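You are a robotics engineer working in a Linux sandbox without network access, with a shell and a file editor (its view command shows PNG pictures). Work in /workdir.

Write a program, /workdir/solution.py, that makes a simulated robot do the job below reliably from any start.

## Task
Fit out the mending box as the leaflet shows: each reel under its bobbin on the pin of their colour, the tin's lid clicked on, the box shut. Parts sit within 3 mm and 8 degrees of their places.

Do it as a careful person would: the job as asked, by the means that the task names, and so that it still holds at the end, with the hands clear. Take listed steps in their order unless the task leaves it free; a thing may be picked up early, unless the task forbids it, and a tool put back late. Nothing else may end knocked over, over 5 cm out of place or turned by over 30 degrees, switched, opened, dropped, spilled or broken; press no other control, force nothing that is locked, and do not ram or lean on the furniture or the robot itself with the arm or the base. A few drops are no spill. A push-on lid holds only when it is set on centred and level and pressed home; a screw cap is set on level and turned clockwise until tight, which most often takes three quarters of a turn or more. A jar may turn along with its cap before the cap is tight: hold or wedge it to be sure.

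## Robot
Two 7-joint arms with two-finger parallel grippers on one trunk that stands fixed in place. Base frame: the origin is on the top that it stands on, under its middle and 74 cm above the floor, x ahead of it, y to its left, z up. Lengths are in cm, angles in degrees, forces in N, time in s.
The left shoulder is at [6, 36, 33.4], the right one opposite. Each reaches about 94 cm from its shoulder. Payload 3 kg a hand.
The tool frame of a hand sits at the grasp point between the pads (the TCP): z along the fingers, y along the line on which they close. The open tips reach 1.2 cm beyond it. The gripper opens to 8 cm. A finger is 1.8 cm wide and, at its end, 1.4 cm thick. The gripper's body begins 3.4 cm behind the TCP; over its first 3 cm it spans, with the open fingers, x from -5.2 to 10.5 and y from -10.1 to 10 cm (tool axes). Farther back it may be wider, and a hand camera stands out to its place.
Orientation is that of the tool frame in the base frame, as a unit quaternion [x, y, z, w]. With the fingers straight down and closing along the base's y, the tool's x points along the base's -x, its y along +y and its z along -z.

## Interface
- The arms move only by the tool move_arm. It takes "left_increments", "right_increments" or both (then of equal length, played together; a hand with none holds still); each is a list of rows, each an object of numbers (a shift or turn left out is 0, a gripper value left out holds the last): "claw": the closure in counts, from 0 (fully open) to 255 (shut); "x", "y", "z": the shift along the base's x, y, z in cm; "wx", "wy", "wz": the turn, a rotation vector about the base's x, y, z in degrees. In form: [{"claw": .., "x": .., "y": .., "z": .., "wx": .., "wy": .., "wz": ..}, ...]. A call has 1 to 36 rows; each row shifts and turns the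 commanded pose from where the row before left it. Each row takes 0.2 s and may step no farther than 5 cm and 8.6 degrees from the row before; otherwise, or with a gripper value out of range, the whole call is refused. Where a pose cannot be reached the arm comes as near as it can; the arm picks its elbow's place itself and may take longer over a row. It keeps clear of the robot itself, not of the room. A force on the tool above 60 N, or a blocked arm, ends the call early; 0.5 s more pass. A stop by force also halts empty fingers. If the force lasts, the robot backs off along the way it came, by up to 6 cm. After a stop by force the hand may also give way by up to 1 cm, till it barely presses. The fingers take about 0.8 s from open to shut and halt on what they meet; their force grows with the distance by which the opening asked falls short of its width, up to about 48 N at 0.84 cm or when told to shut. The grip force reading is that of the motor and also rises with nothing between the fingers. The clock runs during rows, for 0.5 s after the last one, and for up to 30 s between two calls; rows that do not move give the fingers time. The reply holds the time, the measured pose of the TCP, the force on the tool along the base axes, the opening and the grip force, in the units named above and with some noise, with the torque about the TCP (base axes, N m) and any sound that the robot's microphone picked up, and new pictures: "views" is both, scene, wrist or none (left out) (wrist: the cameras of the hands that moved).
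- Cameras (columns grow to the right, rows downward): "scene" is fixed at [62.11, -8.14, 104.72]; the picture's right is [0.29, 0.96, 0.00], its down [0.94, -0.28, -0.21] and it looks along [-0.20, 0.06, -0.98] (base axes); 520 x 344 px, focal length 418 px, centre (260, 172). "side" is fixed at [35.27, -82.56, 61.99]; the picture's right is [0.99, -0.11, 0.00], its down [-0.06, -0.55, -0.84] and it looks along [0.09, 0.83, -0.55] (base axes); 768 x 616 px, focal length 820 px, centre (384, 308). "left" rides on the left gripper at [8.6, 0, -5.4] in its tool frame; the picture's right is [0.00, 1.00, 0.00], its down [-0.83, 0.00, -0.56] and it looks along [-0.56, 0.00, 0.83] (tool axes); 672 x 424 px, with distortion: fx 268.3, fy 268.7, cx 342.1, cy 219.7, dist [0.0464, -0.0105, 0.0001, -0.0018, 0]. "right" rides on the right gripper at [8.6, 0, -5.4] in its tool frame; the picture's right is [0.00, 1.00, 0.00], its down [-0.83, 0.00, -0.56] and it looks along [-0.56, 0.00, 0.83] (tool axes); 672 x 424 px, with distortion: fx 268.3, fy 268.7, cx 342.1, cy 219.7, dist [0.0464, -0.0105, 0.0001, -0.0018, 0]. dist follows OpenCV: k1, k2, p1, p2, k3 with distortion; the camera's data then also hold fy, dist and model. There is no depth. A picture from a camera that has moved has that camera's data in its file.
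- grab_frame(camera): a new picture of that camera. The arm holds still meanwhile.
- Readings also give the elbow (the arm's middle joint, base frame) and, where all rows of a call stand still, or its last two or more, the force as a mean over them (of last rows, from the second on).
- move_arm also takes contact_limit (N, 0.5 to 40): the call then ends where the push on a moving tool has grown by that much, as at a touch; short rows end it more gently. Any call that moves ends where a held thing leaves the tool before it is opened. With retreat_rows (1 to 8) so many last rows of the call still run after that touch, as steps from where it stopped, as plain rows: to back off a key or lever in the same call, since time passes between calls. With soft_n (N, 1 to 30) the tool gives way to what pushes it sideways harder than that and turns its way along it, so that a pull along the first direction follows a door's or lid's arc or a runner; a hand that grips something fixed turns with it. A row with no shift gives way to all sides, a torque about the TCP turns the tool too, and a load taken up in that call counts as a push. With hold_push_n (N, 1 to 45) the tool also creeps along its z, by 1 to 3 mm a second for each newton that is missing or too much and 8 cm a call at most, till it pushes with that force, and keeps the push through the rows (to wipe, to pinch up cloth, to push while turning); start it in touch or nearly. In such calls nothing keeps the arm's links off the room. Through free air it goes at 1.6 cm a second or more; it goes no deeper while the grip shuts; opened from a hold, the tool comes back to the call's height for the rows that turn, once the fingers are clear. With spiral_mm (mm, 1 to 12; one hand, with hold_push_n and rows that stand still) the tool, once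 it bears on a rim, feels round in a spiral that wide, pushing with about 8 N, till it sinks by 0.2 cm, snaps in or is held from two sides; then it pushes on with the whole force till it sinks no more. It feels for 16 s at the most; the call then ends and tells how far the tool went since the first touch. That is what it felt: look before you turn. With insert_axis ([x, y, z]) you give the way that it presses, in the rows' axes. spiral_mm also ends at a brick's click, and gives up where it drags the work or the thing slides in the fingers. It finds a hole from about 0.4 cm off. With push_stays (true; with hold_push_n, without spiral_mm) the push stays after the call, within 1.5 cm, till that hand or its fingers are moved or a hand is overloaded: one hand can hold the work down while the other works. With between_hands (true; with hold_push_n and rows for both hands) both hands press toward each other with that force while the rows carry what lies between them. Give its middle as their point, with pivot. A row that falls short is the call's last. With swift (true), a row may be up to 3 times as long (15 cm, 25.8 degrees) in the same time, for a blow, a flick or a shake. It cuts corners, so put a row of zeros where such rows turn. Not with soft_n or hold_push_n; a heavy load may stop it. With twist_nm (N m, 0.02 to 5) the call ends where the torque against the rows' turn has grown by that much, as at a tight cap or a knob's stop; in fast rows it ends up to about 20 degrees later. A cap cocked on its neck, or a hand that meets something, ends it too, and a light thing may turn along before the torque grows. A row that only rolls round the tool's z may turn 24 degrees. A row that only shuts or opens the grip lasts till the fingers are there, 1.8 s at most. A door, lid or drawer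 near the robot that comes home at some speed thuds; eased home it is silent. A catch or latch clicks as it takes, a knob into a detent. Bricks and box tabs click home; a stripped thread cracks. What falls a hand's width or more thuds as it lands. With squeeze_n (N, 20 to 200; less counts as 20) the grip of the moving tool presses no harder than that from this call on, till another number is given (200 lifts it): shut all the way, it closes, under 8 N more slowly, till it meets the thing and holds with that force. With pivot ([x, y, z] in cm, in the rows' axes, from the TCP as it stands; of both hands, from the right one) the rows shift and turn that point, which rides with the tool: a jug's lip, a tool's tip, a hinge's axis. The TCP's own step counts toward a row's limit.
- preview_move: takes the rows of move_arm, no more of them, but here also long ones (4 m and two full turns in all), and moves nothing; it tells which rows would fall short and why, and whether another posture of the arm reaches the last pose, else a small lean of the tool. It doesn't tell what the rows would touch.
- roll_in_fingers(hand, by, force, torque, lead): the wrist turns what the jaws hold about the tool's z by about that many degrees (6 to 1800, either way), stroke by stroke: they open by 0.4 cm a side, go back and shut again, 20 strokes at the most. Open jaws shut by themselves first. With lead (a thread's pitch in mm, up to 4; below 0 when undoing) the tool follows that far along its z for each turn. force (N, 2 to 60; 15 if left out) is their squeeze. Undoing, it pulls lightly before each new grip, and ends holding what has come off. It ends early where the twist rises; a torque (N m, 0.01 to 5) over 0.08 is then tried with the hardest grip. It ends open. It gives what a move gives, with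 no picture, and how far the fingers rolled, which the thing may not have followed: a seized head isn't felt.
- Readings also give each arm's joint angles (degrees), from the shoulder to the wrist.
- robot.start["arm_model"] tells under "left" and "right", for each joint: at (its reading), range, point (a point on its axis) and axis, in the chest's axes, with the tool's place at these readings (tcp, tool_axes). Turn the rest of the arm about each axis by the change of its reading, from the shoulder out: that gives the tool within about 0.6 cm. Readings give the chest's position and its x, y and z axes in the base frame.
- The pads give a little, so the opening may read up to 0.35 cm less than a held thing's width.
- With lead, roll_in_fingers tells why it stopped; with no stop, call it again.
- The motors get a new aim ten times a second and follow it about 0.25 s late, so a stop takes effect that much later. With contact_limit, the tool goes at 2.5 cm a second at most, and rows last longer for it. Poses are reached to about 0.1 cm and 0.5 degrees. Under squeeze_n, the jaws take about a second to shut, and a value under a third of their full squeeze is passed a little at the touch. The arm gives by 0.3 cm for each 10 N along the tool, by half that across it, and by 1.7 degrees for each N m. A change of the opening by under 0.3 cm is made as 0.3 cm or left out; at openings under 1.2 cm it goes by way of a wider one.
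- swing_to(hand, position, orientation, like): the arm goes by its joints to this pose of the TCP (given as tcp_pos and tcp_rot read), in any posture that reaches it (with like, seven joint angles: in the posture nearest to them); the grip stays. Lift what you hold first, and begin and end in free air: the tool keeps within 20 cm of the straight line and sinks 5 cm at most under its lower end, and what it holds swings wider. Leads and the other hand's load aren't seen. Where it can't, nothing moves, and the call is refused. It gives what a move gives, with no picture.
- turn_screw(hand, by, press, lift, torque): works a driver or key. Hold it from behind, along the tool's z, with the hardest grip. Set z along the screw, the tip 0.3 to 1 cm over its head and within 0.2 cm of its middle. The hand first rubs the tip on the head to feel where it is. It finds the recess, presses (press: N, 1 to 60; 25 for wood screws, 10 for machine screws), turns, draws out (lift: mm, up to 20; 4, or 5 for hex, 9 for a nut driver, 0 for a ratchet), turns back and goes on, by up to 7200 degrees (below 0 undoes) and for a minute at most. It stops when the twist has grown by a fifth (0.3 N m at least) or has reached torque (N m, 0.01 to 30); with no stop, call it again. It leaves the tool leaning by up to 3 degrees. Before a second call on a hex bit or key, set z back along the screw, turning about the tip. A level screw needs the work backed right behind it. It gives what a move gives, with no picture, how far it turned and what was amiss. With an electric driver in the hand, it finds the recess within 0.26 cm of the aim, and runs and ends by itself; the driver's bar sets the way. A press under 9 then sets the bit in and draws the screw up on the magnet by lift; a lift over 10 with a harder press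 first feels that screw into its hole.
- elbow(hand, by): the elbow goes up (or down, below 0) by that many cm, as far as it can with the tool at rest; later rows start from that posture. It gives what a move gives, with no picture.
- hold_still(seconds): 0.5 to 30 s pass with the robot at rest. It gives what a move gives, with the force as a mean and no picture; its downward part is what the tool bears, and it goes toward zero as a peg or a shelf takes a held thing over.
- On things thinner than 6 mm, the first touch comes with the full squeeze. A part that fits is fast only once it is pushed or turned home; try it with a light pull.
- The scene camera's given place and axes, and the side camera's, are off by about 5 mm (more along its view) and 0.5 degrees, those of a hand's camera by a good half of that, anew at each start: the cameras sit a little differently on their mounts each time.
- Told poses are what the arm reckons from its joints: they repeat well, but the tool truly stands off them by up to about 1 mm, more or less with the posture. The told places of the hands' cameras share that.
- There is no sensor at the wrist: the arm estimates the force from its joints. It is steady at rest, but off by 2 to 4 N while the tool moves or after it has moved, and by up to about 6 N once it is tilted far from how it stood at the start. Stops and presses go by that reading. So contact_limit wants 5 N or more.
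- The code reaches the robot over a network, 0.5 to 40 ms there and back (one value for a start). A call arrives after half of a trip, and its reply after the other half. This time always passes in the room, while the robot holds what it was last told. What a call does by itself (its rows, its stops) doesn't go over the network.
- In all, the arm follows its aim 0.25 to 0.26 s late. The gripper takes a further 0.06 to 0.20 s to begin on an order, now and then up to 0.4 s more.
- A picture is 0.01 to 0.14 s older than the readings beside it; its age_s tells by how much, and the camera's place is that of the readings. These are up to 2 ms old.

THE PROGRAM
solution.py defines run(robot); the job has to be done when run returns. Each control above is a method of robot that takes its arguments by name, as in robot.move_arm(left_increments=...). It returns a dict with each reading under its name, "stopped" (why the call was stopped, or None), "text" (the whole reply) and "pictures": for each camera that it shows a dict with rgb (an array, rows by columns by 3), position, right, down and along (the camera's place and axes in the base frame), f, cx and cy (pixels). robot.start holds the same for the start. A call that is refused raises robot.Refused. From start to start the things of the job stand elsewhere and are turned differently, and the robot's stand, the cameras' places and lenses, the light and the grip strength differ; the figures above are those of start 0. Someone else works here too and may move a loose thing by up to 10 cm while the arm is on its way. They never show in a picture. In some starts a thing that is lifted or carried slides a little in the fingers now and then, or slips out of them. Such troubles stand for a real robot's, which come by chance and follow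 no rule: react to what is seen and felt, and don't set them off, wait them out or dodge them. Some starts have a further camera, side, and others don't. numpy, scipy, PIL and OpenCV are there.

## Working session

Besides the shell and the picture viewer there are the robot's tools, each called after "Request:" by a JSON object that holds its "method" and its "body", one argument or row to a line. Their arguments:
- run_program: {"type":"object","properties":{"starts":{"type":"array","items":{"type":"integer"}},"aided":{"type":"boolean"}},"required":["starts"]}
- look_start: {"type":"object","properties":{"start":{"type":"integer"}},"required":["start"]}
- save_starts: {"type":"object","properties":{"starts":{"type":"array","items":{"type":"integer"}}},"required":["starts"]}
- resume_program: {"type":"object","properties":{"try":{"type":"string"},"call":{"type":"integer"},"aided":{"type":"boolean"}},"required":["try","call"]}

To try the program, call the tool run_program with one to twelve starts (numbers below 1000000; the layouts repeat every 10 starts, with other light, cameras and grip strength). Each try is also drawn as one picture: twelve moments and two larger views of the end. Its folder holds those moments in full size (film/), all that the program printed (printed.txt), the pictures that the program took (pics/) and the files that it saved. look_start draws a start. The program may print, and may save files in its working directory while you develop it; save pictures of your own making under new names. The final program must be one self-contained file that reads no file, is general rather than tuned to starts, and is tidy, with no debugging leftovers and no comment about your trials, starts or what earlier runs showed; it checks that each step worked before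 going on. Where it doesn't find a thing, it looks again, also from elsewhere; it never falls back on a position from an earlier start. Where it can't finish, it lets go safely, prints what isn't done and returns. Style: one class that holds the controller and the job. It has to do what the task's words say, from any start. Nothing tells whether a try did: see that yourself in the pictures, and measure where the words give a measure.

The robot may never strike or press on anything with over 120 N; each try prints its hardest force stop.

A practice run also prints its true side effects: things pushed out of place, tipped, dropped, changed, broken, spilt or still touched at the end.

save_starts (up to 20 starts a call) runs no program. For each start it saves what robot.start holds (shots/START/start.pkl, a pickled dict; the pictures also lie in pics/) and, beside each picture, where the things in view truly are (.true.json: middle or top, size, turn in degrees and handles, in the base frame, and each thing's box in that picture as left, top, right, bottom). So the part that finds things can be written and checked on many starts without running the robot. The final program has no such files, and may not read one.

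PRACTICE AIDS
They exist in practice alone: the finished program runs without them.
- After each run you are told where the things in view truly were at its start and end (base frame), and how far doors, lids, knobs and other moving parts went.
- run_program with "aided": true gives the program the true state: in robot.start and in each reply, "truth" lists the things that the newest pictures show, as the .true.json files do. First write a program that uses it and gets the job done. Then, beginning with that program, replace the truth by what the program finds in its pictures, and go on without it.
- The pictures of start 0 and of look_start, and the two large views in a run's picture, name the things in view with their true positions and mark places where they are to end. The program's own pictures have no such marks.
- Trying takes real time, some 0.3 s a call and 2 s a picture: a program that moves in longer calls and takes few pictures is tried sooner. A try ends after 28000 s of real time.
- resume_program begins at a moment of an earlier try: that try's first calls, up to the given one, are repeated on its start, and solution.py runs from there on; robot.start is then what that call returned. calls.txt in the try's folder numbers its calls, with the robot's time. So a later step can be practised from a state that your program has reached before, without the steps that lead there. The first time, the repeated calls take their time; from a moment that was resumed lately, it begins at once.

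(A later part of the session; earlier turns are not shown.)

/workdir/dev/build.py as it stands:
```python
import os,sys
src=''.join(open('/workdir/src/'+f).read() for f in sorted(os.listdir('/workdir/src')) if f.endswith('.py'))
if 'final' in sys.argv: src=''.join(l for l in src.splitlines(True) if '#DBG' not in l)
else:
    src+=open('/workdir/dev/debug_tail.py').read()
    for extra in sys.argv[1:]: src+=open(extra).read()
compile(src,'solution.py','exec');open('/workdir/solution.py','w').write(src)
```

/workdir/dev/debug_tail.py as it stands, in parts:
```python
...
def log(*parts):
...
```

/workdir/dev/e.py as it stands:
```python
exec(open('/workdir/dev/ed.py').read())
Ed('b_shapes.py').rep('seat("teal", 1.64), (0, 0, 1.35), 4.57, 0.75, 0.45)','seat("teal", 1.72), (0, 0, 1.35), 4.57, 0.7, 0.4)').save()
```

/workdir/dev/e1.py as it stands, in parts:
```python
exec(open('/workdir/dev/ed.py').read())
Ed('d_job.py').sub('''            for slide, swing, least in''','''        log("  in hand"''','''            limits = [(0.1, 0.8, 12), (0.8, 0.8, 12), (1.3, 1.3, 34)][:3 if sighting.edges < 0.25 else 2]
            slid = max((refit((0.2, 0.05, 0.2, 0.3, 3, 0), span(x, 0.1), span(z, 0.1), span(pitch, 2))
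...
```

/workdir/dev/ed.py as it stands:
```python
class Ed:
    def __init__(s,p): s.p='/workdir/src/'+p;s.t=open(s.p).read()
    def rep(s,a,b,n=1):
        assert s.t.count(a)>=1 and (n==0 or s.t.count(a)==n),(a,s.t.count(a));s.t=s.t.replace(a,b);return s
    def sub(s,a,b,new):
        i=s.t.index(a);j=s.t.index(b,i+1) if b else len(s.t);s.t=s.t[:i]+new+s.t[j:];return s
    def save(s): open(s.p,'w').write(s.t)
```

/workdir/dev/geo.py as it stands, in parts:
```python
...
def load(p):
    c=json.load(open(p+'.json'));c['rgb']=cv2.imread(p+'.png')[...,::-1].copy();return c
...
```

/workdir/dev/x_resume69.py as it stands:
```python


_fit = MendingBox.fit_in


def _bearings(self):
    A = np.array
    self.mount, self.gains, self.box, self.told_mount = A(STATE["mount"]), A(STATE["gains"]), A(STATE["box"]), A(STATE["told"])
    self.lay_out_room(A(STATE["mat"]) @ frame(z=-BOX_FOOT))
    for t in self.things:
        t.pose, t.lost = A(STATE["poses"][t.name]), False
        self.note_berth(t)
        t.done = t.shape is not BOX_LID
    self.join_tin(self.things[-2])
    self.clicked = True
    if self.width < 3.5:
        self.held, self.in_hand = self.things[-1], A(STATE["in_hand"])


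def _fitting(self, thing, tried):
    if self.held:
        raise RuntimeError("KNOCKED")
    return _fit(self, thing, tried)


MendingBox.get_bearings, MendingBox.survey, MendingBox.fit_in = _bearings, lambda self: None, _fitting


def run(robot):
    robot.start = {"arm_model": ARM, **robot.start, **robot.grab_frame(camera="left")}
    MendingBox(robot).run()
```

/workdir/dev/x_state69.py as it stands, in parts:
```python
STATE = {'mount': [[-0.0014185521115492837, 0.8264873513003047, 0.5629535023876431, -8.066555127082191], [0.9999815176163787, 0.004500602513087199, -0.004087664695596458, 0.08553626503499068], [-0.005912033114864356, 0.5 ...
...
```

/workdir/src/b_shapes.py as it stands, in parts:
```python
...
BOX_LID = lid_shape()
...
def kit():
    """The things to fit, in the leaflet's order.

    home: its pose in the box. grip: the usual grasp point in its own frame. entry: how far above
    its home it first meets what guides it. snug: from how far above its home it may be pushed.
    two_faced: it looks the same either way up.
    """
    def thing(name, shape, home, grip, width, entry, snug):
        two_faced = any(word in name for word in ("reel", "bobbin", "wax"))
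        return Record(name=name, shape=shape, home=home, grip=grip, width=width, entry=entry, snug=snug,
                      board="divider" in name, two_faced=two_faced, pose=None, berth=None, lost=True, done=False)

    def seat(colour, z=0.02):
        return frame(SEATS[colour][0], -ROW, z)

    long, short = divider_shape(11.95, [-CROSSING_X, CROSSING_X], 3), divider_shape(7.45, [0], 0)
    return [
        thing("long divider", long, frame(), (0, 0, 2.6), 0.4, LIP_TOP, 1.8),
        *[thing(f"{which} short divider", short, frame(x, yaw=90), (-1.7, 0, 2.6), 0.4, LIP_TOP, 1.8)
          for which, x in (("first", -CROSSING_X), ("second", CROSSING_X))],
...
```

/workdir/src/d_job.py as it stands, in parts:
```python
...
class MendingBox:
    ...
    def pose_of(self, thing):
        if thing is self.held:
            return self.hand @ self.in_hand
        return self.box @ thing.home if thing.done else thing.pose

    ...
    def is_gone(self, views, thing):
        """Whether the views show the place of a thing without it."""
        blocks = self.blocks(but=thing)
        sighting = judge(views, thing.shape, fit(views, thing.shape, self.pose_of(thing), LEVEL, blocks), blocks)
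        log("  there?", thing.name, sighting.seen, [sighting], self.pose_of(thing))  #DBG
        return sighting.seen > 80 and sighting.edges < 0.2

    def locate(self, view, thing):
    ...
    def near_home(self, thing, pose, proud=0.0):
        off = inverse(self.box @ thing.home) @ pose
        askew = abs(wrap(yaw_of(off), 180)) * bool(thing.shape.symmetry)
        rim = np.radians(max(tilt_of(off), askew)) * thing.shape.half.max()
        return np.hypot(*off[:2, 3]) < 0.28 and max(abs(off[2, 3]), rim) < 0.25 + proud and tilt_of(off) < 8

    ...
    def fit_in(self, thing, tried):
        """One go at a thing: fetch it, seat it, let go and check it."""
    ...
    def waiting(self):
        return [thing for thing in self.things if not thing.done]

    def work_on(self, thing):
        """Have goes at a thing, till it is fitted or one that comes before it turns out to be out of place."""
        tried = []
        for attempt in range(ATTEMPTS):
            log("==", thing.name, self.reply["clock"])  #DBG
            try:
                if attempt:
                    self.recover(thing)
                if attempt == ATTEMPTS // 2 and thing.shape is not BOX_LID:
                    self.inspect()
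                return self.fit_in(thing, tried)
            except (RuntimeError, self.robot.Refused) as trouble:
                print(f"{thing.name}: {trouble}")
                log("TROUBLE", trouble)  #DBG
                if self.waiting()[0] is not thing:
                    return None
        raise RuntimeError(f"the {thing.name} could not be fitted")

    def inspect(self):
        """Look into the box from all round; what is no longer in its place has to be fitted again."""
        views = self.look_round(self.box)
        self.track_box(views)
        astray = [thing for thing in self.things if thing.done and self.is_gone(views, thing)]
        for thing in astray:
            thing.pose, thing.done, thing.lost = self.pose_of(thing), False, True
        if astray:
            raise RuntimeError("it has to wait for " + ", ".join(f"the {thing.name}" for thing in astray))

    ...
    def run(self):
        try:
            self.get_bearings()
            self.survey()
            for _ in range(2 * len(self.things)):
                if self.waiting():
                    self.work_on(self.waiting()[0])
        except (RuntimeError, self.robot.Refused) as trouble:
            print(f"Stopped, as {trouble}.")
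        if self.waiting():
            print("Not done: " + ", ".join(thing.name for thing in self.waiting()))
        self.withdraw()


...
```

```bash
cat /tmp/bash_jobs.1000/a05d63c62a06/stdout | sed -e "s/  result //g; s/np\.//g; s/ yaw -\?[0-9]*//g; s/ n[0-9]* / /g" | cut -c1-230
```

```text
015_start0 ((True_, '89 e0.72 c0.90 [-0.05  0.02 -0.03]'), (True_, '93 e0.69 c0.79 [-0.03  0.03 -0.02]'))
015_start1 ((False_, '93 e0.13 c0.51 [ 0.08  0.08 -0.01]'), (False_, '95 e0.16 c0.56 [ 0.07  0.09 -0.02]'))
015_start2 ((False_, '95 e0.02 c0.53 [-0.1   0.04 -0.01]'), (False_, '96 e0.02 c0.58 [-0.11  0.04 -0.  ]'))
015_start3 ((True_, '89 e0.70 c0.91 [ 0.02  0.05 -0.02]'), (True_, '93 e0.66 c0.78 [ 0.03  0.06 -0.02]'))
015_start4 ((True_, '89 e0.76 c0.97 [ 0.02  0.01 -0.05]'), (True_, '93 e0.71 c0.86 [ 0.03  0.02 -0.05]'))
015_start5 ((True_, '89 e0.72 c0.91 [-0.01  0.02  0.01]'), (True_, '93 e0.69 c0.77 [0.01 0.02 0.02]'))
015_start6 ((True_, '89 e0.78 c0.91 [0.01 0.07 0.  ]'), (True_, '94 e0.72 c0.78 [0.02 0.09 0.01]'))
015_start7 ((True_, '88 e0.77 c0.89 [-0.02  0.07 -0.  ]'), (True_, '92 e0.73 c0.76 [-0.01  0.08  0.  ]'))
016_start32 ((True_, '88 e0.69 c0.95 [0.04 0.04 0.04]'), (True_, '93 e0.66 c0.80 [0.05 0.04 0.04]'))
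016_start33 ((True_, '88 e0.70 c0.96 [ 0.01 -0.04 -0.01]'), (True_, '94 e0.66 c0.81 [ 0.03 -0.03 -0.  ]'))
016_start34 ((True_, '89 e0.72 c0.91 [-0.02  0.03 -0.03]'), (True_, '94 e0.69 c0.81 [-0.01  0.04 -0.03]'))
016_start35 ((True_, '88 e0.78 c0.97 [0.11 0.03 0.04]'), (True_, '92 e0.74 c0.82 [0.12 0.04 0.04]'))
016_start36 ((True_, '89 e0.72 c0.91 [-0.06  0.03 -0.02]'), (True_, '92 e0.69 c0.78 [-0.04  0.03 -0.01]'))
016_start37 ((True_, '89 e0.69 c0.91 [-0.01  0.08  0.02]'), (True_, '94 e0.65 c0.77 [-0.    0.08  0.02]'))
016_start38 ((False_, '66 e-0.03 c0.18 [-0.02  0.05 -0.01]'), (False_, '72 e0.01 c0.21 [-0.02  0.04 -0.02]'))
016_start39 ((True_, '89 e0.73 c0.91 [ 0.03  0.07 -0.03]'), (True_, '93 e0.68 c0.81 [ 0.03  0.08 -0.03]'))
016_start40 ((True_, '89 e0.73 c0.91 [-0.04  0.03  0.03]'), (True_, '93 e0.68 c0.78 [-0.03  0.03  0.03]'))
016_start41 ((True_, '89 e0.76 c0.88 [-0.01  0.05 -0.  ]'), (True_, '94 e0.71 c0.75 [ 0.    0.06 -0.  ]'))
016_start42 ((True_, '88 e0.72 c0.95 [-0.01  0.03 -0.06]'), (True_, '93 e0.68 c0.85 [ 0.    0.05 -0.06]'))
016_start43 ((False_, '15 e0.10 c0.00 [ 0.03 -0.11  0.02]'), (False_, '15 e0.10 c0.00 [ 0.02 -0.11  0.02]'))
019_start44 ((True_, '89 e0.77 c0.91 [0.02 0.13 0.03]'), (True_, '94 e0.72 c0.78 [0.03 0.13 0.03]'))
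019_start45 ((True_, '89 e0.75 c0.91 [-0.    0.05 -0.02]'), (True_, '94 e0.70 c0.82 [ 0.    0.06 -0.02]'))
019_start46 ((True_, '89 e0.78 c0.91 [-0.03 -0.    0.01]'), (True_, '94 e0.75 c0.77 [-0.02  0.01  0.01]'))
019_start47 ((True_, '89 e0.75 c0.95 [-0.05  0.04 -0.05]'), (True_, '95 e0.71 c0.84 [-0.03  0.05 -0.05]'))
019_start48 ((True_, '88 e0.71 c0.95 [ 0.03 -0.01 -0.03]'), (True_, '94 e0.66 c0.85 [ 0.05 -0.   -0.03]'))
019_start49 ((True_, '89 e0.75 c0.92 [ 0.02  0.04 -0.01]'), (True_, '93 e0.72 c0.78 [ 0.03  0.06 -0.01]'))
019_start50 ((True_, '89 e0.76 c0.91 [-0.01  0.08  0.01]'), (True_, '93 e0.71 c0.77 [0.   0.08 0.01]'))
019_start51 ((True_, '88 e0.73 c0.91 [-0.04  0.08 -0.02]'), (True_, '92 e0.70 c0.81 [-0.03  0.09 -0.01]'))
019_start52 ((True_, '89 e0.77 c0.88 [-0.02  0.03  0.01]'), (True_, '93 e0.73 c0.75 [-0.01  0.04  0.01]'))
019_start53 ((True_, '89 e0.74 c0.92 [-0.02  0.   -0.03]'), (True_, '93 e0.71 c0.82 [-0.01  0.01 -0.02]'))
019_start54 ((True_, '89 e0.71 c0.91 [-0.02 -0.05 -0.01]'), (True_, '94 e0.67 c0.78 [-0.01 -0.04 -0.01]'))
019_start55 ((True_, '88 e0.76 c0.90 [-0.04  0.02 -0.01]'), (True_, '92 e0.70 c0.76 [-0.03  0.03 -0.  ]'))
022_start56 ((True_, '89 e0.70 c0.89 [0.02 0.03 0.02]'), (True_, '93 e0.66 c0.76 [0.02 0.03 0.02]'))
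022_start57 ((True_, '88 e0.75 c0.91 [-0.03 -0.02  0.03]'), (True_, '92 e0.71 c0.78 [-0.02 -0.02  0.03]'))
022_start58 ((True_, '89 e0.74 c0.90 [ 0.01  0.04 -0.01]'), (True_, '94 e0.70 c0.76 [ 0.02  0.05 -0.01]'))
022_start59 ((True_, '89 e0.77 c0.93 [ 0.    0.14 -0.01]'), (True_, '94 e0.72 c0.80 [ 0.01  0.14 -0.01]'))
022_start60 ((True_, '89 e0.76 c0.95 [-0.02 -0.    0.01]'), (True_, '94 e0.71 c0.80 [-0.02  0.01  0.01]'))
022_start61 ((False_, '86 e-0.01 c0.00 [ 0.01 -0.11  0.01]'), (False_, '97 e-0.01 c0.00 [ 0.01 -0.09  0.01]'))
022_start62 ((True_, '89 e0.71 c0.93 [ 0.01 -0.03  0.1 ]'), (True_, '93 e0.67 c0.79 [ 0.02 -0.03  0.1 ]'))
022_start63 ((True_, '89 e0.76 c0.91 [-0.04  0.01 -0.  ]'), (True_, '93 e0.72 c0.77 [-0.03  0.01 -0.  ]'))
022_start64 ((True_, '89 e0.75 c0.90 [ 0.06  0.08 -0.01]'), (True_, '93 e0.71 c0.77 [ 0.07  0.09 -0.  ]'))
022_start65 ((True_, '89 e0.69 c0.91 [-0.05  0.06 -0.01]'), (True_, '93 e0.65 c0.78 [-0.04  0.06 -0.  ]'))
022_start66 ((True_, '88 e0.74 c0.95 [ 0.06 -0.    0.01]'), (True_, '94 e0.69 c0.80 [0.07 0.   0.01]'))
022_start67 ((True_, '89 e0.70 c0.91 [-0.11  0.01 -0.01]'), (True_, '93 e0.68 c0.77 [-0.08  0.03 -0.  ]'))
025_start68 ((True_, '89 e0.78 c0.97 [-0.02  0.06 -0.04]'), (True_, '94 e0.72 c0.86 [-0.01  0.07 -0.04]'))
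025_start69 ((True_, '89 e0.79 c0.90 [-0.01  0.09 -0.02]'), (True_, '95 e0.74 c0.80 [ 0.    0.1  -0.02]'))
025_start70 ((True_, '86 e0.70 c0.91 [-0.    0.03 -0.03]'), (True_, '91 e0.66 c0.81 [ 0.01  0.04 -0.02]'))
025_start71 ((True_, '89 e0.71 c0.92 [-0.04  0.02  0.02]'), (True_, '93 e0.66 c0.78 [-0.02  0.03  0.02]'))
025_start72 ((True_, '89 e0.74 c0.91 [-0.08  0.01 -0.  ]'), (True_, '94 e0.68 c0.77 [-0.06  0.02  0.  ]'))
025_start73 ((True_, '89 e0.79 c0.91 [ 0.    0.07 -0.02]'), (True_, '94 e0.73 c0.78 [ 0.02  0.08 -0.02]'))
025_start74 ((True_, '89 e0.76 c0.92 [-0.09  0.06  0.  ]'), (True_, '92 e0.72 c0.78 [-0.08  0.07  0.  ]'))
025_start75 ((True_, '89 e0.73 c0.93 [-0.01  0.06 -0.05]'), (True_, '94 e0.68 c0.84 [-0.01  0.07 -0.05]'))
025_start76 ((True_, '89 e0.75 c0.92 [-0.02  0.08  0.05]'), (True_, '94 e0.72 c0.78 [-0.01  0.08  0.05]'))
025_start77 ((True_, '89 e0.77 c0.92 [-0.04 -0.01 -0.04]'), (True_, '94 e0.72 c0.82 [-0.03 -0.   -0.03]'))
025_start78 ((True_, '84 e0.71 c0.93 [-0.04  0.    0.04]'), (True_, '90 e0.68 c0.79 [-0.03  0.    0.04]'))
025_start79 ((True_, '88 e0.79 c0.93 [-0.12  0.    0.  ]'), (True_, '94 e0.75 c0.78 [-0.11  0.02  0.01]'))
long divider           min [289.     0.32   0.    -0.02   0.34   0.01  -0.02   0.01   0.  ] max [634.     0.73   0.09   0.1    0.73   0.1    0.1    1.62   1.  ] [0.32 0.43 0.58 0.58] 016_start38
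first short divider    min [100.    -0.03   0.01  -0.09  -0.03   0.01  -0.08   0.02   1.  ] max [413.     0.76   0.11   0.1    0.75   0.11   0.1    1.12   1.  ] [-0.03  0.06  0.53  0.6 ] 016_start38
second short divider   min [225.    -0.07   0.01  -0.05  -0.05   0.    -0.05   0.04   0.  ] max [410.     0.74   0.13   0.09   0.77   0.12   0.09   2.03   1.  ] [-0.07 -0.03  0.03  0.59] 015_start2
red reel               min [111.    -0.05   0.01  -0.01  -0.02   0.01  -0.06   0.04   0.  ] max [419.     0.49   0.15   0.11   0.51   0.28   0.11   3.44   1.  ] [-0.05 -0.05  0.39  0.39] 016_start38
yellow reel            min [141.    -0.04   0.     0.01  -0.01   0.01  -0.     0.03   1.  ] max [445.     0.46   0.1    0.15   0.49   0.2    0.15   3.13   1.  ] [-0.04 -0.04  0.37  0.37] 016_start43
green reel             min [302.    -0.04   0.    -0.04  -0.03   0.01  -0.04   0.09   1.  ] max [446.     0.51   0.1    0.15   0.51   0.2    0.13   3.02   1.  ] [-0.04 -0.01  0.35  0.36] 016_start43
blue reel              min [265.    -0.05   0.01  -0.04  -0.05   0.02  -0.03   0.18   1.  ] max [360.     0.57   0.12   0.13   0.56   0.12   0.13   1.95   1.  ] [-0.05 -0.04  0.4   0.41] 016_start43
red bobbin             min [182.    -0.04   0.01  -0.11  -0.04   0.    -0.1    0.13   1.  ] max [401.     0.65   0.15   0.04   0.65   0.13   0.05   2.8    1.  ] [-0.04 -0.03  0.25  0.42] 016_start43
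yellow bobbin          min [167.    -0.06   0.01  -0.12  -0.07   0.01  -0.12   0.1    1.  ] max [432.     0.68   0.08   0.04   0.69   0.09   0.03   2.19   1.  ] [-0.06 -0.05  0.09  0.26] 016_start38
green bobbin           min [201.    -0.04   0.    -0.09  -0.05   0.    -0.09   0.12   1.  ] max [422.     0.7    0.09   0.03   0.69   0.09   0.03   2.89   1.  ] [-0.04 -0.02 -0.01  0.36] 016_start43
blue bobbin            min [207.    -0.08   0.01  -0.12  -0.07   0.01  -0.13   0.06   1.  ] max [402.     0.63   0.1    0.06   0.64   0.12   0.04   3.13   1.  ] [-0.08 -0.04 -0.03  0.42] 015_start1
thimble                min [136.     0.02   0.01  -0.07   0.01   0.    -0.05   0.06   1.  ] max [343.     0.63   0.17   0.07   0.64   0.13   0.07   1.     1.  ] [0.02 0.13 0.23 0.24] 015_start2
wax cake               min [100.     0.07   0.01  -0.1    0.09   0.    -0.12   0.01   1.  ] max [308.     0.75   0.13   0.08   0.74   0.13   0.08   1.27   1.  ] [0.07 0.1  0.11 0.15] 016_start43
pincushion             min [26.   -0.09  0.01 -0.05 -0.1   0.01 -0.03  0.11  1.  ] max [258.     0.58   0.17   0.1    0.58   0.14   0.1    1.68   1.  ] [-0.09  0.2   0.21  0.23] 015_start2
tape measure           min [412.     0.1    0.    -0.07   0.11   0.    -0.07   0.1    1.  ] max [527.     0.82   0.12   0.07   0.83   0.11   0.07   1.86   1.  ] [0.1  0.12 0.19 0.2 ] 015_start1
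shut tin               min [213.     0.03   0.01  -0.07   0.03   0.02  -0.06   0.05   1.  ] max [400.     0.73   0.13   0.14   0.73   0.16   0.13   1.86   1.  ] [0.03 0.11 0.15 0.17] 015_start2
```

```bash
cd /workdir && python3 - <<'EOF'
import pickle,numpy as np
np.set_printoptions(precision=2,suppress=True,linewidth=200)
R=[(d,o) for d,o in pickle.load(open('dev/t52.pkl','rb')) if isinstance(o,dict) and o['old'][0]]
print(len(R))
for n in list(R[0][1])[2:]:
    A=np.array([o[n] for d,o in R],float);o=np.argsort(A[:,1])[:4]
    print(n.ljust(21),'n',int(A[:,0].min()),'e',A[o,1],[R[i][0][-2:] for i in o],'med %.2f'%np.median(A[:,1]),'xy %.2f z %.2f..%.2f'%(A[:,2].max(),A[:,3].min(),A[:,3].max()),'| e2',A[o,4],A[:,8].min())
EOF
cat runs/022_start61/printed.txt
```

```text
51
long divider          n 524 e [0.58 0.58 0.6  0.6 ] ['55', '41', '78', '63'] med 0.65 xy 0.09 z -0.02..0.10 | e2 [0.59 0.6  0.61 0.62] 0.0
first short divider   n 383 e [0.6  0.62 0.62 0.62] ['63', '52', '70', '48'] med 0.67 xy 0.11 z -0.05..0.06 | e2 [0.6  0.62 0.63 0.63] 1.0
second short divider  n 387 e [0.59 0.59 0.61 0.61] ['42', '32', '62', '55'] med 0.67 xy 0.12 z -0.04..0.08 | e2 [0.64 0.72 0.61 0.61] 0.0
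red reel              n 344 e [0.39 0.39 0.4  0.4 ] ['71', '37', '56', '36'] med 0.44 xy 0.08 z -0.01..0.11 | e2 [0.38 0.39 0.42 0.39] 1.0
yellow reel           n 427 e [0.37 0.37 0.37 0.37] ['32', '37', '62', '74'] med 0.41 xy 0.10 z 0.01..0.15 | e2 [0.38 0.37 0.35 0.37] 1.0
green reel            n 392 e [0.35 0.36 0.38 0.38] ['64', '37', '35', '32'] med 0.42 xy 0.10 z -0.01..0.15 | e2 [0.36 0.37 0.39 0.36] 1.0
blue reel             n 295 e [0.4  0.41 0.43 0.43] ['33', '41', '60', '36'] med 0.47 xy 0.10 z -0.04..0.13 | e2 [0.42 0.42 0.47 0.44] 1.0
red bobbin            n 283 e [0.42 0.47 0.48 0.51] ['67', '36', '78', 't0'] med 0.57 xy 0.09 z -0.11..0.00 | e2 [0.4  0.49 0.49 0.51] 1.0
yellow bobbin         n 343 e [0.58 0.58 0.59 0.59] ['71', '78', '67', '42'] med 0.65 xy 0.08 z -0.12..-0.02 | e2 [0.59 0.6  0.61 0.61] 1.0
green bobbin          n 334 e [0.36 0.41 0.51 0.51] ['67', 't5', '45', '70'] med 0.60 xy 0.09 z -0.09..0.00 | e2 [0.36 0.42 0.51 0.51] 1.0
blue bobbin           n 242 e [0.42 0.47 0.48 0.5 ] ['70', '62', '55', '36'] med 0.56 xy 0.10 z -0.12..0.00 | e2 [0.42 0.47 0.48 0.51] 1.0
thimble               n 330 e [0.55 0.56 0.56 0.56] ['70', '55', '78', '48'] med 0.59 xy 0.12 z -0.05..0.07 | e2 [0.55 0.57 0.56 0.57] 1.0
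wax cake              n 308 e [0.59 0.64 0.64 0.64] ['55', '78', '42', '74'] med 0.70 xy 0.13 z -0.04..0.08 | e2 [0.59 0.63 0.63 0.65] 1.0
pincushion            n 230 e [0.47 0.48 0.49 0.49] ['74', '70', '71', '50'] med 0.54 xy 0.08 z 0.03..0.10 | e2 [0.47 0.48 0.49 0.5 ] 1.0
tape measure          n 494 e [0.7  0.72 0.72 0.73] ['55', '74', '70', 't0'] med 0.79 xy 0.12 z -0.07..0.07 | e2 [0.71 0.73 0.72 0.73] 1.0
shut tin              n 389 e [0.59 0.6  0.61 0.62] ['78', '55', '74', '42'] med 0.66 xy 0.13 z 0.00..0.14 | e2 [0.61 0.59 0.62 0.64] 1.0
box's lid: it is no longer where it was
box's lid: it did not go into its place
```

```bash
cd /workdir && python3 - <<'EOF'
exec(open('dev/ed.py').read())
Ed('b_shapes.py').rep('''    two_faced: it looks the same either way up.
    """
    def thing(name, shape, home, grip, width, entry, snug):
        two_faced = any(word in name for word in ("reel", "bobbin", "wax"))
        return Record(name=name, shape=shape, home=home, grip=grip, width=width, entry=entry, snug=snug,
                      board="divider" in name, two_faced=two_faced, pose=None, berth=None, lost=True, done=False)
''','''    two_faced: it looks the same either way up. refits: how often it has had to be fitted again.
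    """
    def thing(name, shape, home, grip, width, entry, snug):
        on_pin = "reel" in name or "bobbin" in name
        return Record(name=name, shape=shape, home=home, grip=grip, width=width, entry=entry, snug=snug,
                      board="divider" in name, on_pin=on_pin, two_faced=on_pin or "wax" in name,
                      pose=None, berth=None, lost=True, done=False, refits=0)
''').save()
e=Ed('d_job.py')
e.rep('''        """Whether the views show the place of a thing without it."""
''','''        """Whether the views show the place of a thing without it. An empty ring looks a little like its thing."""
''')
e.rep('''        return sighting.seen > 80 and sighting.edges < 0.2
''','''        faint = sighting.edges < (0.35 if thing.done and not thing.on_pin else 0.2)
        return sighting.seen > 80 and (faint or thing.done and not self.near_home(thing, sighting.pose))
''')
e.rep('''        astray = [thing for thing in self.things if thing.done and self.is_gone(views, thing)]
        for thing in astray:
            thing.pose, thing.done, thing.lost = self.pose_of(thing), False, True
''','''        astray = [thing for thing in self.things if thing.done and thing.refits < 3 and self.is_gone(views, thing)]
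        for thing in astray:
            thing.pose, thing.done, thing.lost, thing.refits = self.pose_of(thing), False, True, thing.refits + 1
''')
e.rep('''            for _ in range(2 * len(self.things)):
                if self.waiting():
                    self.work_on(self.waiting()[0])
        except (RuntimeError, self.robot.Refused) as trouble:
            print(f"Stopped, as {trouble}.")
        if self.waiting():
            print("Not done: " + ", ".join(thing.name for thing in self.waiting()))
''','''            while self.waiting():
                self.work_on(self.waiting()[0])
        except (RuntimeError, self.robot.Refused) as trouble:
            print(f"Stopped, as {trouble}. Not done: " + ", ".join(thing.name for thing in self.waiting()))
''')
e.rep('''                return self.fit_in(thing, tried)
            except (RuntimeError, self.robot.Refused) as trouble:
                print(f"{thing.name}: {trouble}")
                log("TROUBLE", trouble)  #DBG
                if self.waiting()[0] is not thing:
                    return None
''','''                self.fit_in(thing, tried)
            except (RuntimeError, self.robot.Refused) as trouble:
                print(f"{thing.name}: {trouble}")
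                log("TROUBLE", trouble)  #DBG
            if thing.done or self.waiting()[0] is not thing:
                return
''')
e.save()
EOF
sed -n '/def fetch/,$p' src/d_job.py; python3 dev/build.py
```

```text
    def fetch(self, thing, tried):
        """Get a thing into the fingers the right way up, standing it up first if need be.

        Where it turns out to lie in its place already, gives the views that show that.
        The box's lid is taken from the mat, after a last look into the open box.
        """
        for go in range(7):
            if thing.lost:
                views = self.look_for(thing)
                self.note_berth(thing)
                if len(tried) % 3 < 2 and self.near_home(thing, thing.pose, thing.snug / 2):
                    tried.append(np.eye(4))
                    return views
                plans = self.grasp_plans(thing, tried)
                if go < 3 and plans and not any(plan.free for plan in plans) and not self.in_a_ring(thing):
                    shift = self.way_out(thing, plans)
                    if shift.any():
                        self.drag(thing, shift)
                        continue
            covers_box = thing.shape is BOX_LID and (thing.pose - self.mat)[2, 3] > 1.2
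            if thing.shape is BOX_LID and not covers_box:
                self.inspect()
            if self.pick(thing, tried) and not covers_box:
                return []
            self.set_down()
        raise RuntimeError("it could not be stood up")

    def fit_in(self, thing, tried):
        """One go at a thing: fetch it, seat it, let go and check it."""
        views = self.fetch(thing, tried)
        if self.held:
            if thing.board:
                self.slot_in(thing)
            else:
                self.insert(thing)
            self.release()
        if not self.clicked if thing.shape is TIN_LID else views and not self.near_home(thing, thing.pose):
            self.press_on(thing)
            views = []
        if thing.shape is TIN_LID:
            self.join_tin(thing)
        if not views:
            views = [self.look()]
            if thing.shape is not BOX_LID:
                self.track_box(views)
        thing.done = self.is_home(views, thing)
        if not thing.done:
            raise RuntimeError("it does not sit in its place")

    def recover(self, thing):
        """After a mishap, empty the hand, doubt where the thing is and make sure of the box."""
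        self.aim = self.hand
        if self.held:
            self.set_down()
        self.move(self.above(self.aim), 1.0)
        thing.lost = True
        if not self.track_box(self.look_round(self.box)) and thing.shape is not BOX_LID:
            raise RuntimeError("the box was not found")

    def waiting(self):
        return [thing for thing in self.things if not thing.done]

    def work_on(self, thing):
        """Have goes at a thing, till it is fitted or one that comes before it turns out to be out of place."""
        tried = []
        for attempt in range(ATTEMPTS):
            log("==", thing.name, self.reply["clock"])  #DBG
            try:
                if attempt:
                    self.recover(thing)
                if attempt == ATTEMPTS // 2 and thing.shape is not BOX_LID:
                    self.inspect()
                self.fit_in(thing, tried)
            except (RuntimeError, self.robot.Refused) as trouble:
                print(f"{thing.name}: {trouble}")
                log("TROUBLE", trouble)  #DBG
            if thing.done or self.waiting()[0] is not thing:
                return
        raise RuntimeError(f"the {thing.name} could not be fitted")

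    def inspect(self):
        """Look into the box from all round; what is no longer in its place has to be fitted again."""
        views = self.look_round(self.box)
        self.track_box(views)
        astray = [thing for thing in self.things if thing.done and thing.refits < 3 and self.is_gone(views, thing)]
        for thing in astray:
            thing.pose, thing.done, thing.lost, thing.refits = self.pose_of(thing), False, True, thing.refits + 1
        if astray:
            raise RuntimeError("it has to wait for " + ", ".join(f"the {thing.name}" for thing in astray))

    def withdraw(self):
        """Empty the hand, by feel if nothing else works, and raise it clear."""
        self.aim = self.hand
        for step in (self.set_down, lambda: self.move(raised(self.aim, -30), 0.5, contact_limit=8), self.release):
            try:
                if self.held:
                    step()
            except (RuntimeError, self.robot.Refused) as trouble:
                print(f"While letting go: {trouble}")
        self.move(raised(self.aim, 12), 2.0, contact_limit=30)

    def run(self):
        try:
            self.get_bearings()
            self.survey()
            while self.waiting():
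                self.work_on(self.waiting()[0])
        except (RuntimeError, self.robot.Refused) as trouble:
            print(f"Stopped, as {trouble}. Not done: " + ", ".join(thing.name for thing in self.waiting()))
        self.withdraw()


def run(robot):
    MendingBox(robot).run()
```

```bash
cd /workdir && python3 - <<'EOF'
exec(open('dev/ed.py').read())
e=Ed('d_job.py')
e.rep('''        The box's lid is taken from the mat, after a last look into the open box.
        """
''','''        The box's lid always comes from the mat, after a last look into the open box.
        """
        closing = thing.shape is BOX_LID
''')
e.rep("if len(tried) % 3 < 2 and self.near_home","if not closing and len(tried) % 3 < 2 and self.near_home")
e.rep('''            covers_box = thing.shape is BOX_LID and (thing.pose - self.mat)[2, 3] > 1.2
            if thing.shape is BOX_LID and not covers_box:
''','''            covers_box = closing and (thing.pose - self.mat)[2, 3] > 1.2
            if closing and not covers_box:
''')
e.save()
t=open('dev/x_resume69.py').read().replace('''    if self.width < 3.5:
        self.held, self.in_hand = self.things[-1], A(STATE["in_hand"])
''','''    if self.width < 3.2:
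        self.held, self.in_hand = self.things[-1], A(STATE["in_hand"])
    else:
        self.things[-1].pose, self.things[-1].lost = self.box, True
''')
open('dev/x_resume69.py','w').write(t)
EOF
python3 dev/build.py dev/x_state69.py dev/x_resume69.py
```

```text
(no output)
```

Request:
{"method": "resume_program", "body": {
  "try": "025_start69",
  "call": 367,
  "aided": true
}}

```text
start 69: the program ran to its end; ended at 982 s after 174 calls; force stops 0; side effects: none; picture: runs/034_start69/film.png
truly, at the start (base frame, cm): long divider middle [49.3, -5.3, 1.5], turned 41.0 degrees; short divider middle [47.4, -14.2, 1.5], turned 41.0 degrees; short divider middle [61.4, -2.2, 1.5], turned 41.0 degrees; red cotton reel middle [59.0, 28.6, 1.8], turned 41.0 degrees; red wound bobbin middle [58.6, 20.4, 0.6], turned 41.0 degrees; yellow cotton reel middle [50.3, 21.2, 1.8], turned 41.0 degrees; yellow wound bobbin middle [67.2, 27.8, 0.6], turned 41.0 degrees; green cotton reel middle [63.3, 32.3, 1.8], turned 41.0 degrees; green wound bobbin middle [54.2, 16.7, 0.6], turned 41.0 degrees; blue cotton reel middle [54.7, 24.9, 1.8], turned 41.0 degrees; blue wound bobbin middle [62.9, 24.1, 0.6], turned 41.0 degrees; pincushion middle [70.9, 21.7, 1.7], turned 41.0 degrees; round tape measure middle [59.5, 12.0, 0.9], turned 41.0 degrees; thread wax cake middle [75.8, 16.0, 0.9], turned 41.0 degrees; button tin middle [65.2, 16.9, 1.1], turned 41.0 degrees; thimble middle [66.3, 7.9, 1.1], turned 41.0 degrees
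truly, at the end (base frame, cm): wooden box lid middle [40.4, 4.7, 6.0], turned -139.0 degrees; mending box middle [40.4, 4.7, 2.7], turned 41.0 degrees; black work board middle [44.8, 0.0, 0.0], turned 41.0 degrees; mending box leaflet middle [20.4, 23.4, 12.3], turned 44.0 degrees
box's lid: it has to wait for the pincushion, the shut tin
```

Request:
{"method": "resume_program", "body": {
  "try": "032_start69",
  "call": 470,
  "aided": true
}}

```text
start 69: the program ran to its end; ended at 1390 s after 283 calls; force stops 0; side effects: none; picture: runs/035_start69/film.png
truly, at the start (base frame, cm): long divider middle [49.3, -5.3, 1.5], turned 41.0 degrees; short divider middle [47.4, -14.2, 1.5], turned 41.0 degrees; short divider middle [61.4, -2.2, 1.5], turned 41.0 degrees; red cotton reel middle [59.0, 28.6, 1.8], turned 41.0 degrees; red wound bobbin middle [58.6, 20.4, 0.6], turned 41.0 degrees; yellow cotton reel middle [50.3, 21.2, 1.8], turned 41.0 degrees; yellow wound bobbin middle [67.2, 27.8, 0.6], turned 41.0 degrees; green cotton reel middle [63.3, 32.3, 1.8], turned 41.0 degrees; green wound bobbin middle [54.2, 16.7, 0.6], turned 41.0 degrees; blue cotton reel middle [54.7, 24.9, 1.8], turned 41.0 degrees; blue wound bobbin middle [62.9, 24.1, 0.6], turned 41.0 degrees; pincushion middle [70.9, 21.7, 1.7], turned 41.0 degrees; round tape measure middle [59.5, 12.0, 0.9], turned 41.0 degrees; thread wax cake middle [75.8, 16.0, 0.9], turned 41.0 degrees; button tin middle [65.2, 16.9, 1.1], turned 41.0 degrees; thimble middle [66.3, 7.9, 1.1], turned 41.0 degrees
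truly, at the end (base frame, cm): wooden box lid middle [40.5, 4.9, 6.0], turned -140.0 degrees; mending box middle [40.5, 4.8, 2.7], turned 40.0 degrees; black work board middle [44.8, 0.0, 0.0], turned 41.0 degrees; mending box leaflet middle [20.4, 23.4, 12.3], turned 44.0 degrees
box's lid: KNOCKED
box's lid: it has to wait for the wax cake, the pincushion, the shut tin
pincushion: it slipped out of the fingers
pincushion: the arm was stopped: stopped in row 3 (left hand): the held thing left the tool; the commanded pose is now the measured one
pincushion: the arm was stopped: stopped in row 2 (left hand): the held thing left the tool; the commanded pose is now the measured one
```

```bash
cd /workdir && for r in 034 035; do echo "--- $r"; grep -v "settle\|NOTE\|track box\|locate\| low \|place yaw" runs/${r}_start69/log.txt | grep -v "there? .*\(divider\|reel\|bobbin\|tape\|thimble\)" | cut -c1-170 | ( [ $r = 034 ] && grep -v "in hand e" || cat ); done
```

```text
--- 034
[v-1] == box's lid 564.30
[v3]   seek box's lid 0.76 e0.76 c1.00 [-0.12  0.36  3.22] yaw -0.1 axis [ 0.  -0.1] tilt 0.07
[v3]   grasp worth 4.72 drawback 0 open 4.40 tilt 0.07 in hand 0.00 [0.   0.   4.75]
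[v5]   gripped 2.93 48.50 [ 0.04  0.   -4.74]
[v7]   inserted [-0.05  0.02  0.03] [0.7, 0.3, -1.9] 2.93
[v11]   seek box's lid 0.80 e0.80 c1.00 [-26.95  -4.91   0.03] yaw -89.9 axis [ 0.  -0.1] tilt 0.10
[v15]   there? wax cake 308 e0.57 c0.96 [-0.05  0.06  0.11] yaw 0.3 axis [0. 0.]
[v15]   there? pincushion 238 e0.22 c0.75 [ 0.03 -0.03 -0.  ] yaw 0.4 axis [0. 0.]
[v15]   there? shut tin 392 e0.09 c0.86 [-0.01 -0.03  0.07] yaw -0.1 axis [0. 0.]
[v15] TROUBLE it has to wait for the pincushion, the shut tin
[v15] == pincushion 683.00
[v19]   seek pincushion 0.46 e0.49 c0.94 [-9.85 -3.61  2.61] yaw 93.6 axis [85.4 -3.3] tilt 86.79
[v19]   grasp worth -6.81 drawback 8.10 open 3.90 tilt 11.58 in hand 90.00 [0.34 1.05 1.65]
[v21]   gripped 3.38 23.30 [ 0.07 -1.65 -1.12]
[v23]   set down [ 12.   -14.     2.63] hand tilt 54.00 thing tilt 90.02 0.92
[v23]   inserted [-0.2  -0.02  0.22] [-0.3, 0.8, -0.4] 3.38
[v27]   seek pincushion 0.51 e0.58 c0.88 [ 10.79 -12.28   2.01] yaw 127.7 axis [ 61.4 -28.5] tilt 87.79
[v27]   grasp worth 0.97 drawback 3.65 open 5.70 tilt 47.87 in hand 40.00 [0.37 0.19 1.6 ]
[v29]   gripped 4.12 24.00 [-0.59  0.   -1.47]
[v31]   set down [ 12.   -14.     1.91] hand tilt 30.00 thing tilt 10.84 6.00
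[v31]   inserted [-0.13 -0.   -0.01] [0.7, 1.6, 3.7] 4.12
[v35]   seek pincushion 0.61 e0.68 c0.89 [ 11.85 -13.69   0.11] yaw 0.4 axis [0. 0.] tilt 0.00
[v35]   grasp worth 4.80 drawback 0.00 open 5.70 tilt 0.00 in hand 0.00 [0.  0.  1.9]
[v37]   gripped 4.15 23.40 [ 0.    0.   -1.91]
[v40]   inserted [0.02 0.04 0.04] [-0.6, 0.2, 0.8] 4.15
[v42]   result 65 e0.66 c0.91 [0.01 0.01 0.07] yaw -0.0 axis [-0.4 -0.1]
[v42] == shut tin 865.50
[v46]   seek shut tin 0.54 e0.57 c0.94 [-1.09 -4.8   1.06] yaw 0.7 axis [0. 0.] tilt 0.00
[v46]   drag [0.67 1.67 0.  ] [0.   0.   2.56] 4.75
[v46]   dragged [ 0.71  1.4  -0.09] [3.6, -2.5, 6.2]
[v51]   seek shut tin 0.50 e0.58 c0.87 [-0.19 -3.42  0.57] yaw 0.6 axis [0. 0.] tilt 0.00
[v51]   result 393 e0.73 c0.86 [0.02 0.04 0.03] yaw -0.0 axis [ 0.  -0.7]
[v51] == box's lid 932.20
[v55]   there? wax cake 308 e0.57 c0.96 [-0.    0.03  0.08] yaw 0.0 axis [0. 0.]
[v55]   there? pincushion 241 e0.56 c0.92 [-0.02  0.01  0.03] yaw 0.9 axis [0. 0.]
[v55]   there? shut tin 390 e0.74 c0.86 [ 0.05 -0.02  0.02] yaw 2.8 axis [0. 0.]
[v55]   grasp worth 4.75 drawback 0 open 4.40 tilt 0.10 in hand 0.00 [0.   0.   4.75]
[v57]   gripped 3.00 49.00 [ 0.04  0.   -4.68]
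[v60]   inserted [0.01 0.01 0.01] [-0.6, -0.1, -0.6] 3.00
[v62]   result 182 e0.73 c1.00 [-0.02  0.04  0.01] yaw 0.2 axis [0. 0.]
--- 035
[v-1] == box's lid 704.60
[v-1] TROUBLE KNOCKED
[v-1] == box's lid 704.60
[v0]   in hand e0.40 c1.00 [ 0.08 -0.01 -4.5 ] yaw -91.4 axis [-1.1  0. ] | SLID e0.59 c1.00 [ 0.01 -0.01 -4.47] yaw -90.7 axis [-0.4 -0. ]
[v0]   inserted [-0.04  0.05 -0.02] [0.3, 1.1, 1.8] 3.00
[v8]   seek box's lid 0.79 e0.79 c1.00 [-26.92  -4.92   0.04] yaw 89.9 axis [ 0.1 -0.1] tilt 0.12
[v12]   there? wax cake 308 e0.30 c0.94 [-0.04  0.   -0.  ] yaw 0.2 axis [0. 0.]
[v12]   there? pincushion 234 e0.14 c0.29 [-0.04  0.03 -0.02] yaw 0.2 axis [0. 0.]
[v12]   there? shut tin 391 e0.07 c0.86 [-0.   -0.06 -0.01] yaw -0.0 axis [0. 0.]
[v12] TROUBLE it has to wait for the wax cake, the pincushion, the shut tin
[v12] == wax cake 789.10
[v16]   seek wax cake 0.40 e0.46 c1.00 [2.18 4.54 1.55] yaw 92.3 axis [-65.4  -7.6] tilt 66.73
[v16]   grasp worth -4.17 drawback 5.00 open 3.10 tilt 8.61 in hand 60.00 [-0.   -0.87  1.38]
[v18]   gripped 2.38 23.00 [-0.82  0.   -1.39]
[v19]   in hand e0.24 c0.89 [-0.82 -0.   -1.39] yaw -90.0 axis [60.6  0. ] | e0.26 c0.89 [-0.8   0.01 -1.39] yaw -90.0 axis [60.6  0. ]
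[v20]   in hand e0.29 c0.95 [-0.8   0.   -1.39] yaw -90.0 axis [60.6  0. ]
[v20]   set down [ 12.   -14.     2.11] hand tilt 33.00 thing tilt 27.64 4.04
[v20]   inserted [-0.02 -0.01  0.05] [0.0, -0.3, 0.1] 2.38
[v24]   seek wax cake 0.63 e0.63 c1.00 [ 12.02 -14.02   0.1 ] yaw -0.8 axis [0. 0.] tilt 0.00
[v24]   grasp worth 4.80 drawback 0.00 open 3.90 tilt 0.00 in hand 0.00 [0.  0.  1.9]
[v26]   gripped 2.36 23.30 [-0.02  0.   -1.95]
[v27]   in hand e0.23 c1.00 [-0.01 -0.   -1.95] yaw 117.0 axis [-0.2 -0. ] | e0.43 c1.00 [ 0.07  0.01 -1.94] yaw 117.0 axis [-0.1  0. ]
[v28]   in hand e0.40 c0.98 [ 0.07  0.01 -1.94] yaw 117.0 axis [-0.1  0. ]
[v29]   in hand e0.49 c1.00 [ 0.07  0.01 -1.94] yaw 117.0 axis [-0.1  0. ]
[v29]   inserted [ 0.04 -0.01  0.05] [1.1, 0.4, -0.4] 2.36
[v30]   in hand e0.00 c0.00 [ 0.07  0.01 -1.94] yaw 117.0 axis [-0.1  0. ]
[v31]   result 74 e0.54 c1.00 [-0.06  0.04  0.06] yaw 0.0 axis [1. 0.]
[v31] == pincushion 905.70
[v35]   seek pincushion 0.35 e0.49 c0.82 [-7.92 -3.5   2.51] yaw 83.6 axis [73.3 -7. ] tilt 74.90
[v39]   seek pincushion 0.33 e0.47 c0.80 [-7.94 -3.49  2.49] yaw 91.8 axis [73.3 -7.3] tilt 75.03
[v39]   grasp worth -4.52 drawback 9.25 open 4.70 tilt 17.22 in hand 90.00 [0.7  2.14 1.65]
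[v41]   gripped 3.01 22.70 [ 0.04 -1.65 -2.19]
[v42]   in hand e0.14 c0.95 [ 0.04 -1.65 -2.19] yaw -161.9 axis [-0. 90.] | e0.18 c0.95 [-0.03 -1.66 -2.19] yaw -161.9 axis [ 0. 90.]
[v42] TROUBLE it slipped out of the fingers
[v42] == pincushion 1002.30
[v50]   seek pincushion 0.44 e0.47 c0.93 [-9.31 -2.85  2.56] yaw 75.3 axis [ 79.  -10.7] tilt 87.52
[v50]   grasp worth -5.94 drawback 9.65 open 4.70 tilt 4.64 in hand 90.00 [0.   2.65 1.65]
[v51]   spot pincushion []  []
[v52] TROUBLE the arm was stopped: stopped in row 3 (left hand): the held thing left the tool; the commanded pose is now the measured one
[v52] == pincushion 1068.80
[v52] TROUBLE the arm was stopped: stopped in row 2 (left hand): the held thing left the tool; the commanded pose is now the measured one
[v52] == pincushion 1069.60
[v60]   there? wax cake 308 e0.59 c0.96 [-0.04  0.04  0.08] yaw 0.3 axis [0. 0.]
[v64]   seek pincushion 0.45 e0.49 c0.91 [-9.81 -3.31  2.58] yaw 60.2 axis [ 73.  -16.8] tilt 87.71
[v64]   grasp worth -7.02 drawback 8.10 open 3.90 tilt 13.21 in hand 90.00 [0.   1.1  1.65]
[v66]   gripped 3.40 23.00 [-0.05 -1.65 -1.14]
[v67]   in hand e0.26 c0.80 [-0.05 -1.66 -1.13] yaw 180.0 axis [ 0. 90.] | e0.41 c0.83 [-0.17 -1.67 -1.14] yaw 180.0 axis [ 0. 90.]
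[v68]   in hand e0.37 c0.86 [-0.17 -1.67 -1.14] yaw 180.0 axis [ 0. 90.]
[v68]   set down [ 12.   -14.     2.62] hand tilt 57.00 thing tilt 89.98 0.92
[v68]   inserted [-0.09  0.04  0.12] [-0.3, 1.3, -0.1] 3.40
[v72]   seek pincushion 0.52 e0.60 c0.87 [ 10.91 -12.18   2.06] yaw 116.5 axis [ 60.5 -29.4] tilt 88.04
[v72]   grasp worth 0.88 drawback 3.75 open 5.70 tilt 53.35 in hand 35.00 [0.51 0.26 1.92]
[v74]   gripped 4.13 23.50 [-0.57  0.   -1.87]
[v75]   in hand e0.43 c1.00 [-0.57  0.   -1.87] yaw 153.0 axis [35.1 -0. ] | e0.50 c1.00 [-0.53  0.01 -1.86] yaw 153.0 axis [35.2 -0.1]
[v76]   in hand e0.51 c1.00 [-0.53  0.01 -1.85] yaw 153.0 axis [35.2 -0.1]
[v76]   set down [ 18.   -12.     2.05] hand tilt 30.00 thing tilt 5.20 6.65
[v76]   inserted [-0.1   0.08 -0.02] [-0.9, 3.8, 6.1] 4.13
[v80]   seek pincushion 0.66 e0.73 c0.91 [ 17.67 -12.37   0.12] yaw -0.8 axis [0. 0.] tilt 0.00
[v80]   grasp worth 4.79 drawback 0.00 open 5.70 tilt 0.00 in hand 0.00 [0.  0.  1.9]
[v82]   gripped 4.10 22.90 [ 0.01  0.   -2.  ]
[v83]   in hand e0.50 c0.77 [ 0.02 -0.01 -2.  ] yaw 108.0 axis [0.3 0. ] | e0.56 c0.77 [ 0.02 -0.01 -1.99] yaw 108.0 axis [0.4 0. ]
[v84]   in hand e0.51 c0.78 [ 0.02 -0.01 -2.  ] yaw 108.0 axis [0.4 0. ]
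[v85]   in hand e0.54 c0.78 [ 0.02 -0.01 -2.  ] yaw 108.0 axis [0.4 0. ]
[v85]   inserted [0.07 0.02 0.  ] [-0.3, -1.6, 0.4] 4.10
[v86]   in hand e0.44 c0.78 [ 0.02 -0.01 -1.99] yaw 108.0 axis [0.4 0. ]
[v87]   result 67 e0.63 c0.89 [-0.08 -0.    0.08] yaw 0.0 axis [ 0.8 -0.2]
[v87] == shut tin 1276.40
[v91]   seek shut tin 0.53 e0.57 c0.93 [-1.63 -4.36  1.08] yaw -0.8 axis [0. 0.] tilt 0.00
[v91]   drag [1.67 0.67 0.  ] [0.   0.   2.56] 4.76
[v91]   dragged [ 1.47  0.59 -0.1 ] [-5.1, -0.4, 8.5]
[v96]   seek shut tin 0.51 e0.59 c0.85 [-0.2  -3.34  0.6 ] yaw -0.9 axis [0. 0.] tilt 0.00
[v96]   result 395 e0.75 c0.85 [0.01 0.13 0.05] yaw -0.0 axis [-0.1 -1.7]
[v96] == box's lid 1341.10
[v100]   there? wax cake 308 e0.58 c0.96 [-0.04  0.03  0.09] yaw -0.1 axis [0. 0.]
[v100]   there? pincushion 237 e0.54 c0.93 [-0.07 -0.03  0.05] yaw 0.1 axis [0. 0.]
[v100]   there? shut tin 388 e0.74 c0.86 [0.01 0.07 0.03] yaw -1.9 axis [0. 0.]
[v100]   grasp worth 4.75 drawback 0 open 4.40 tilt 0.12 in hand 0.00 [0.   0.   4.75]
[v102]   gripped 2.96 49.00 [-0.01  0.   -4.74]
[v103]   in hand e0.64 c1.00 [-0.01 -0.01 -4.73] yaw -89.8 axis [0.2 0. ] | e0.66 c1.00 [-0.   -0.01 -4.73] yaw -89.7 axis [0.2 0.1]
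[v104]   in hand e0.58 c1.00 [-0.   -0.01 -4.74] yaw -89.7 axis [0.2 0.1] | SLID e0.65 c1.00 [ 0.01 -0.   -4.74] yaw -89.6 axis [ 0.1 -0. ]
[v105]   in hand e0.64 c1.00 [-0.   -0.   -4.74] yaw -89.7 axis [ 0.1 -0. ] | SLID e0.65 c1.00 [-0.    0.   -4.74] yaw -89.7 axis [ 0.1 -0.1]
[v105]   inserted [-0.03  0.06  0.03] [-0.6, 0.2, -1.6] 2.94
[v106]   in hand e0.57 c0.97 [ 0.    0.   -4.74] yaw -89.7 axis [ 0.1 -0.1] | SLID e0.61 c0.97 [ 0.02  0.   -4.74] yaw -89.7 axis [-0.2 -0.1]
[v107]   result 181 e0.76 c1.00 [0.05 0.03 0.01] yaw 0.1 axis [0. 0.]
```

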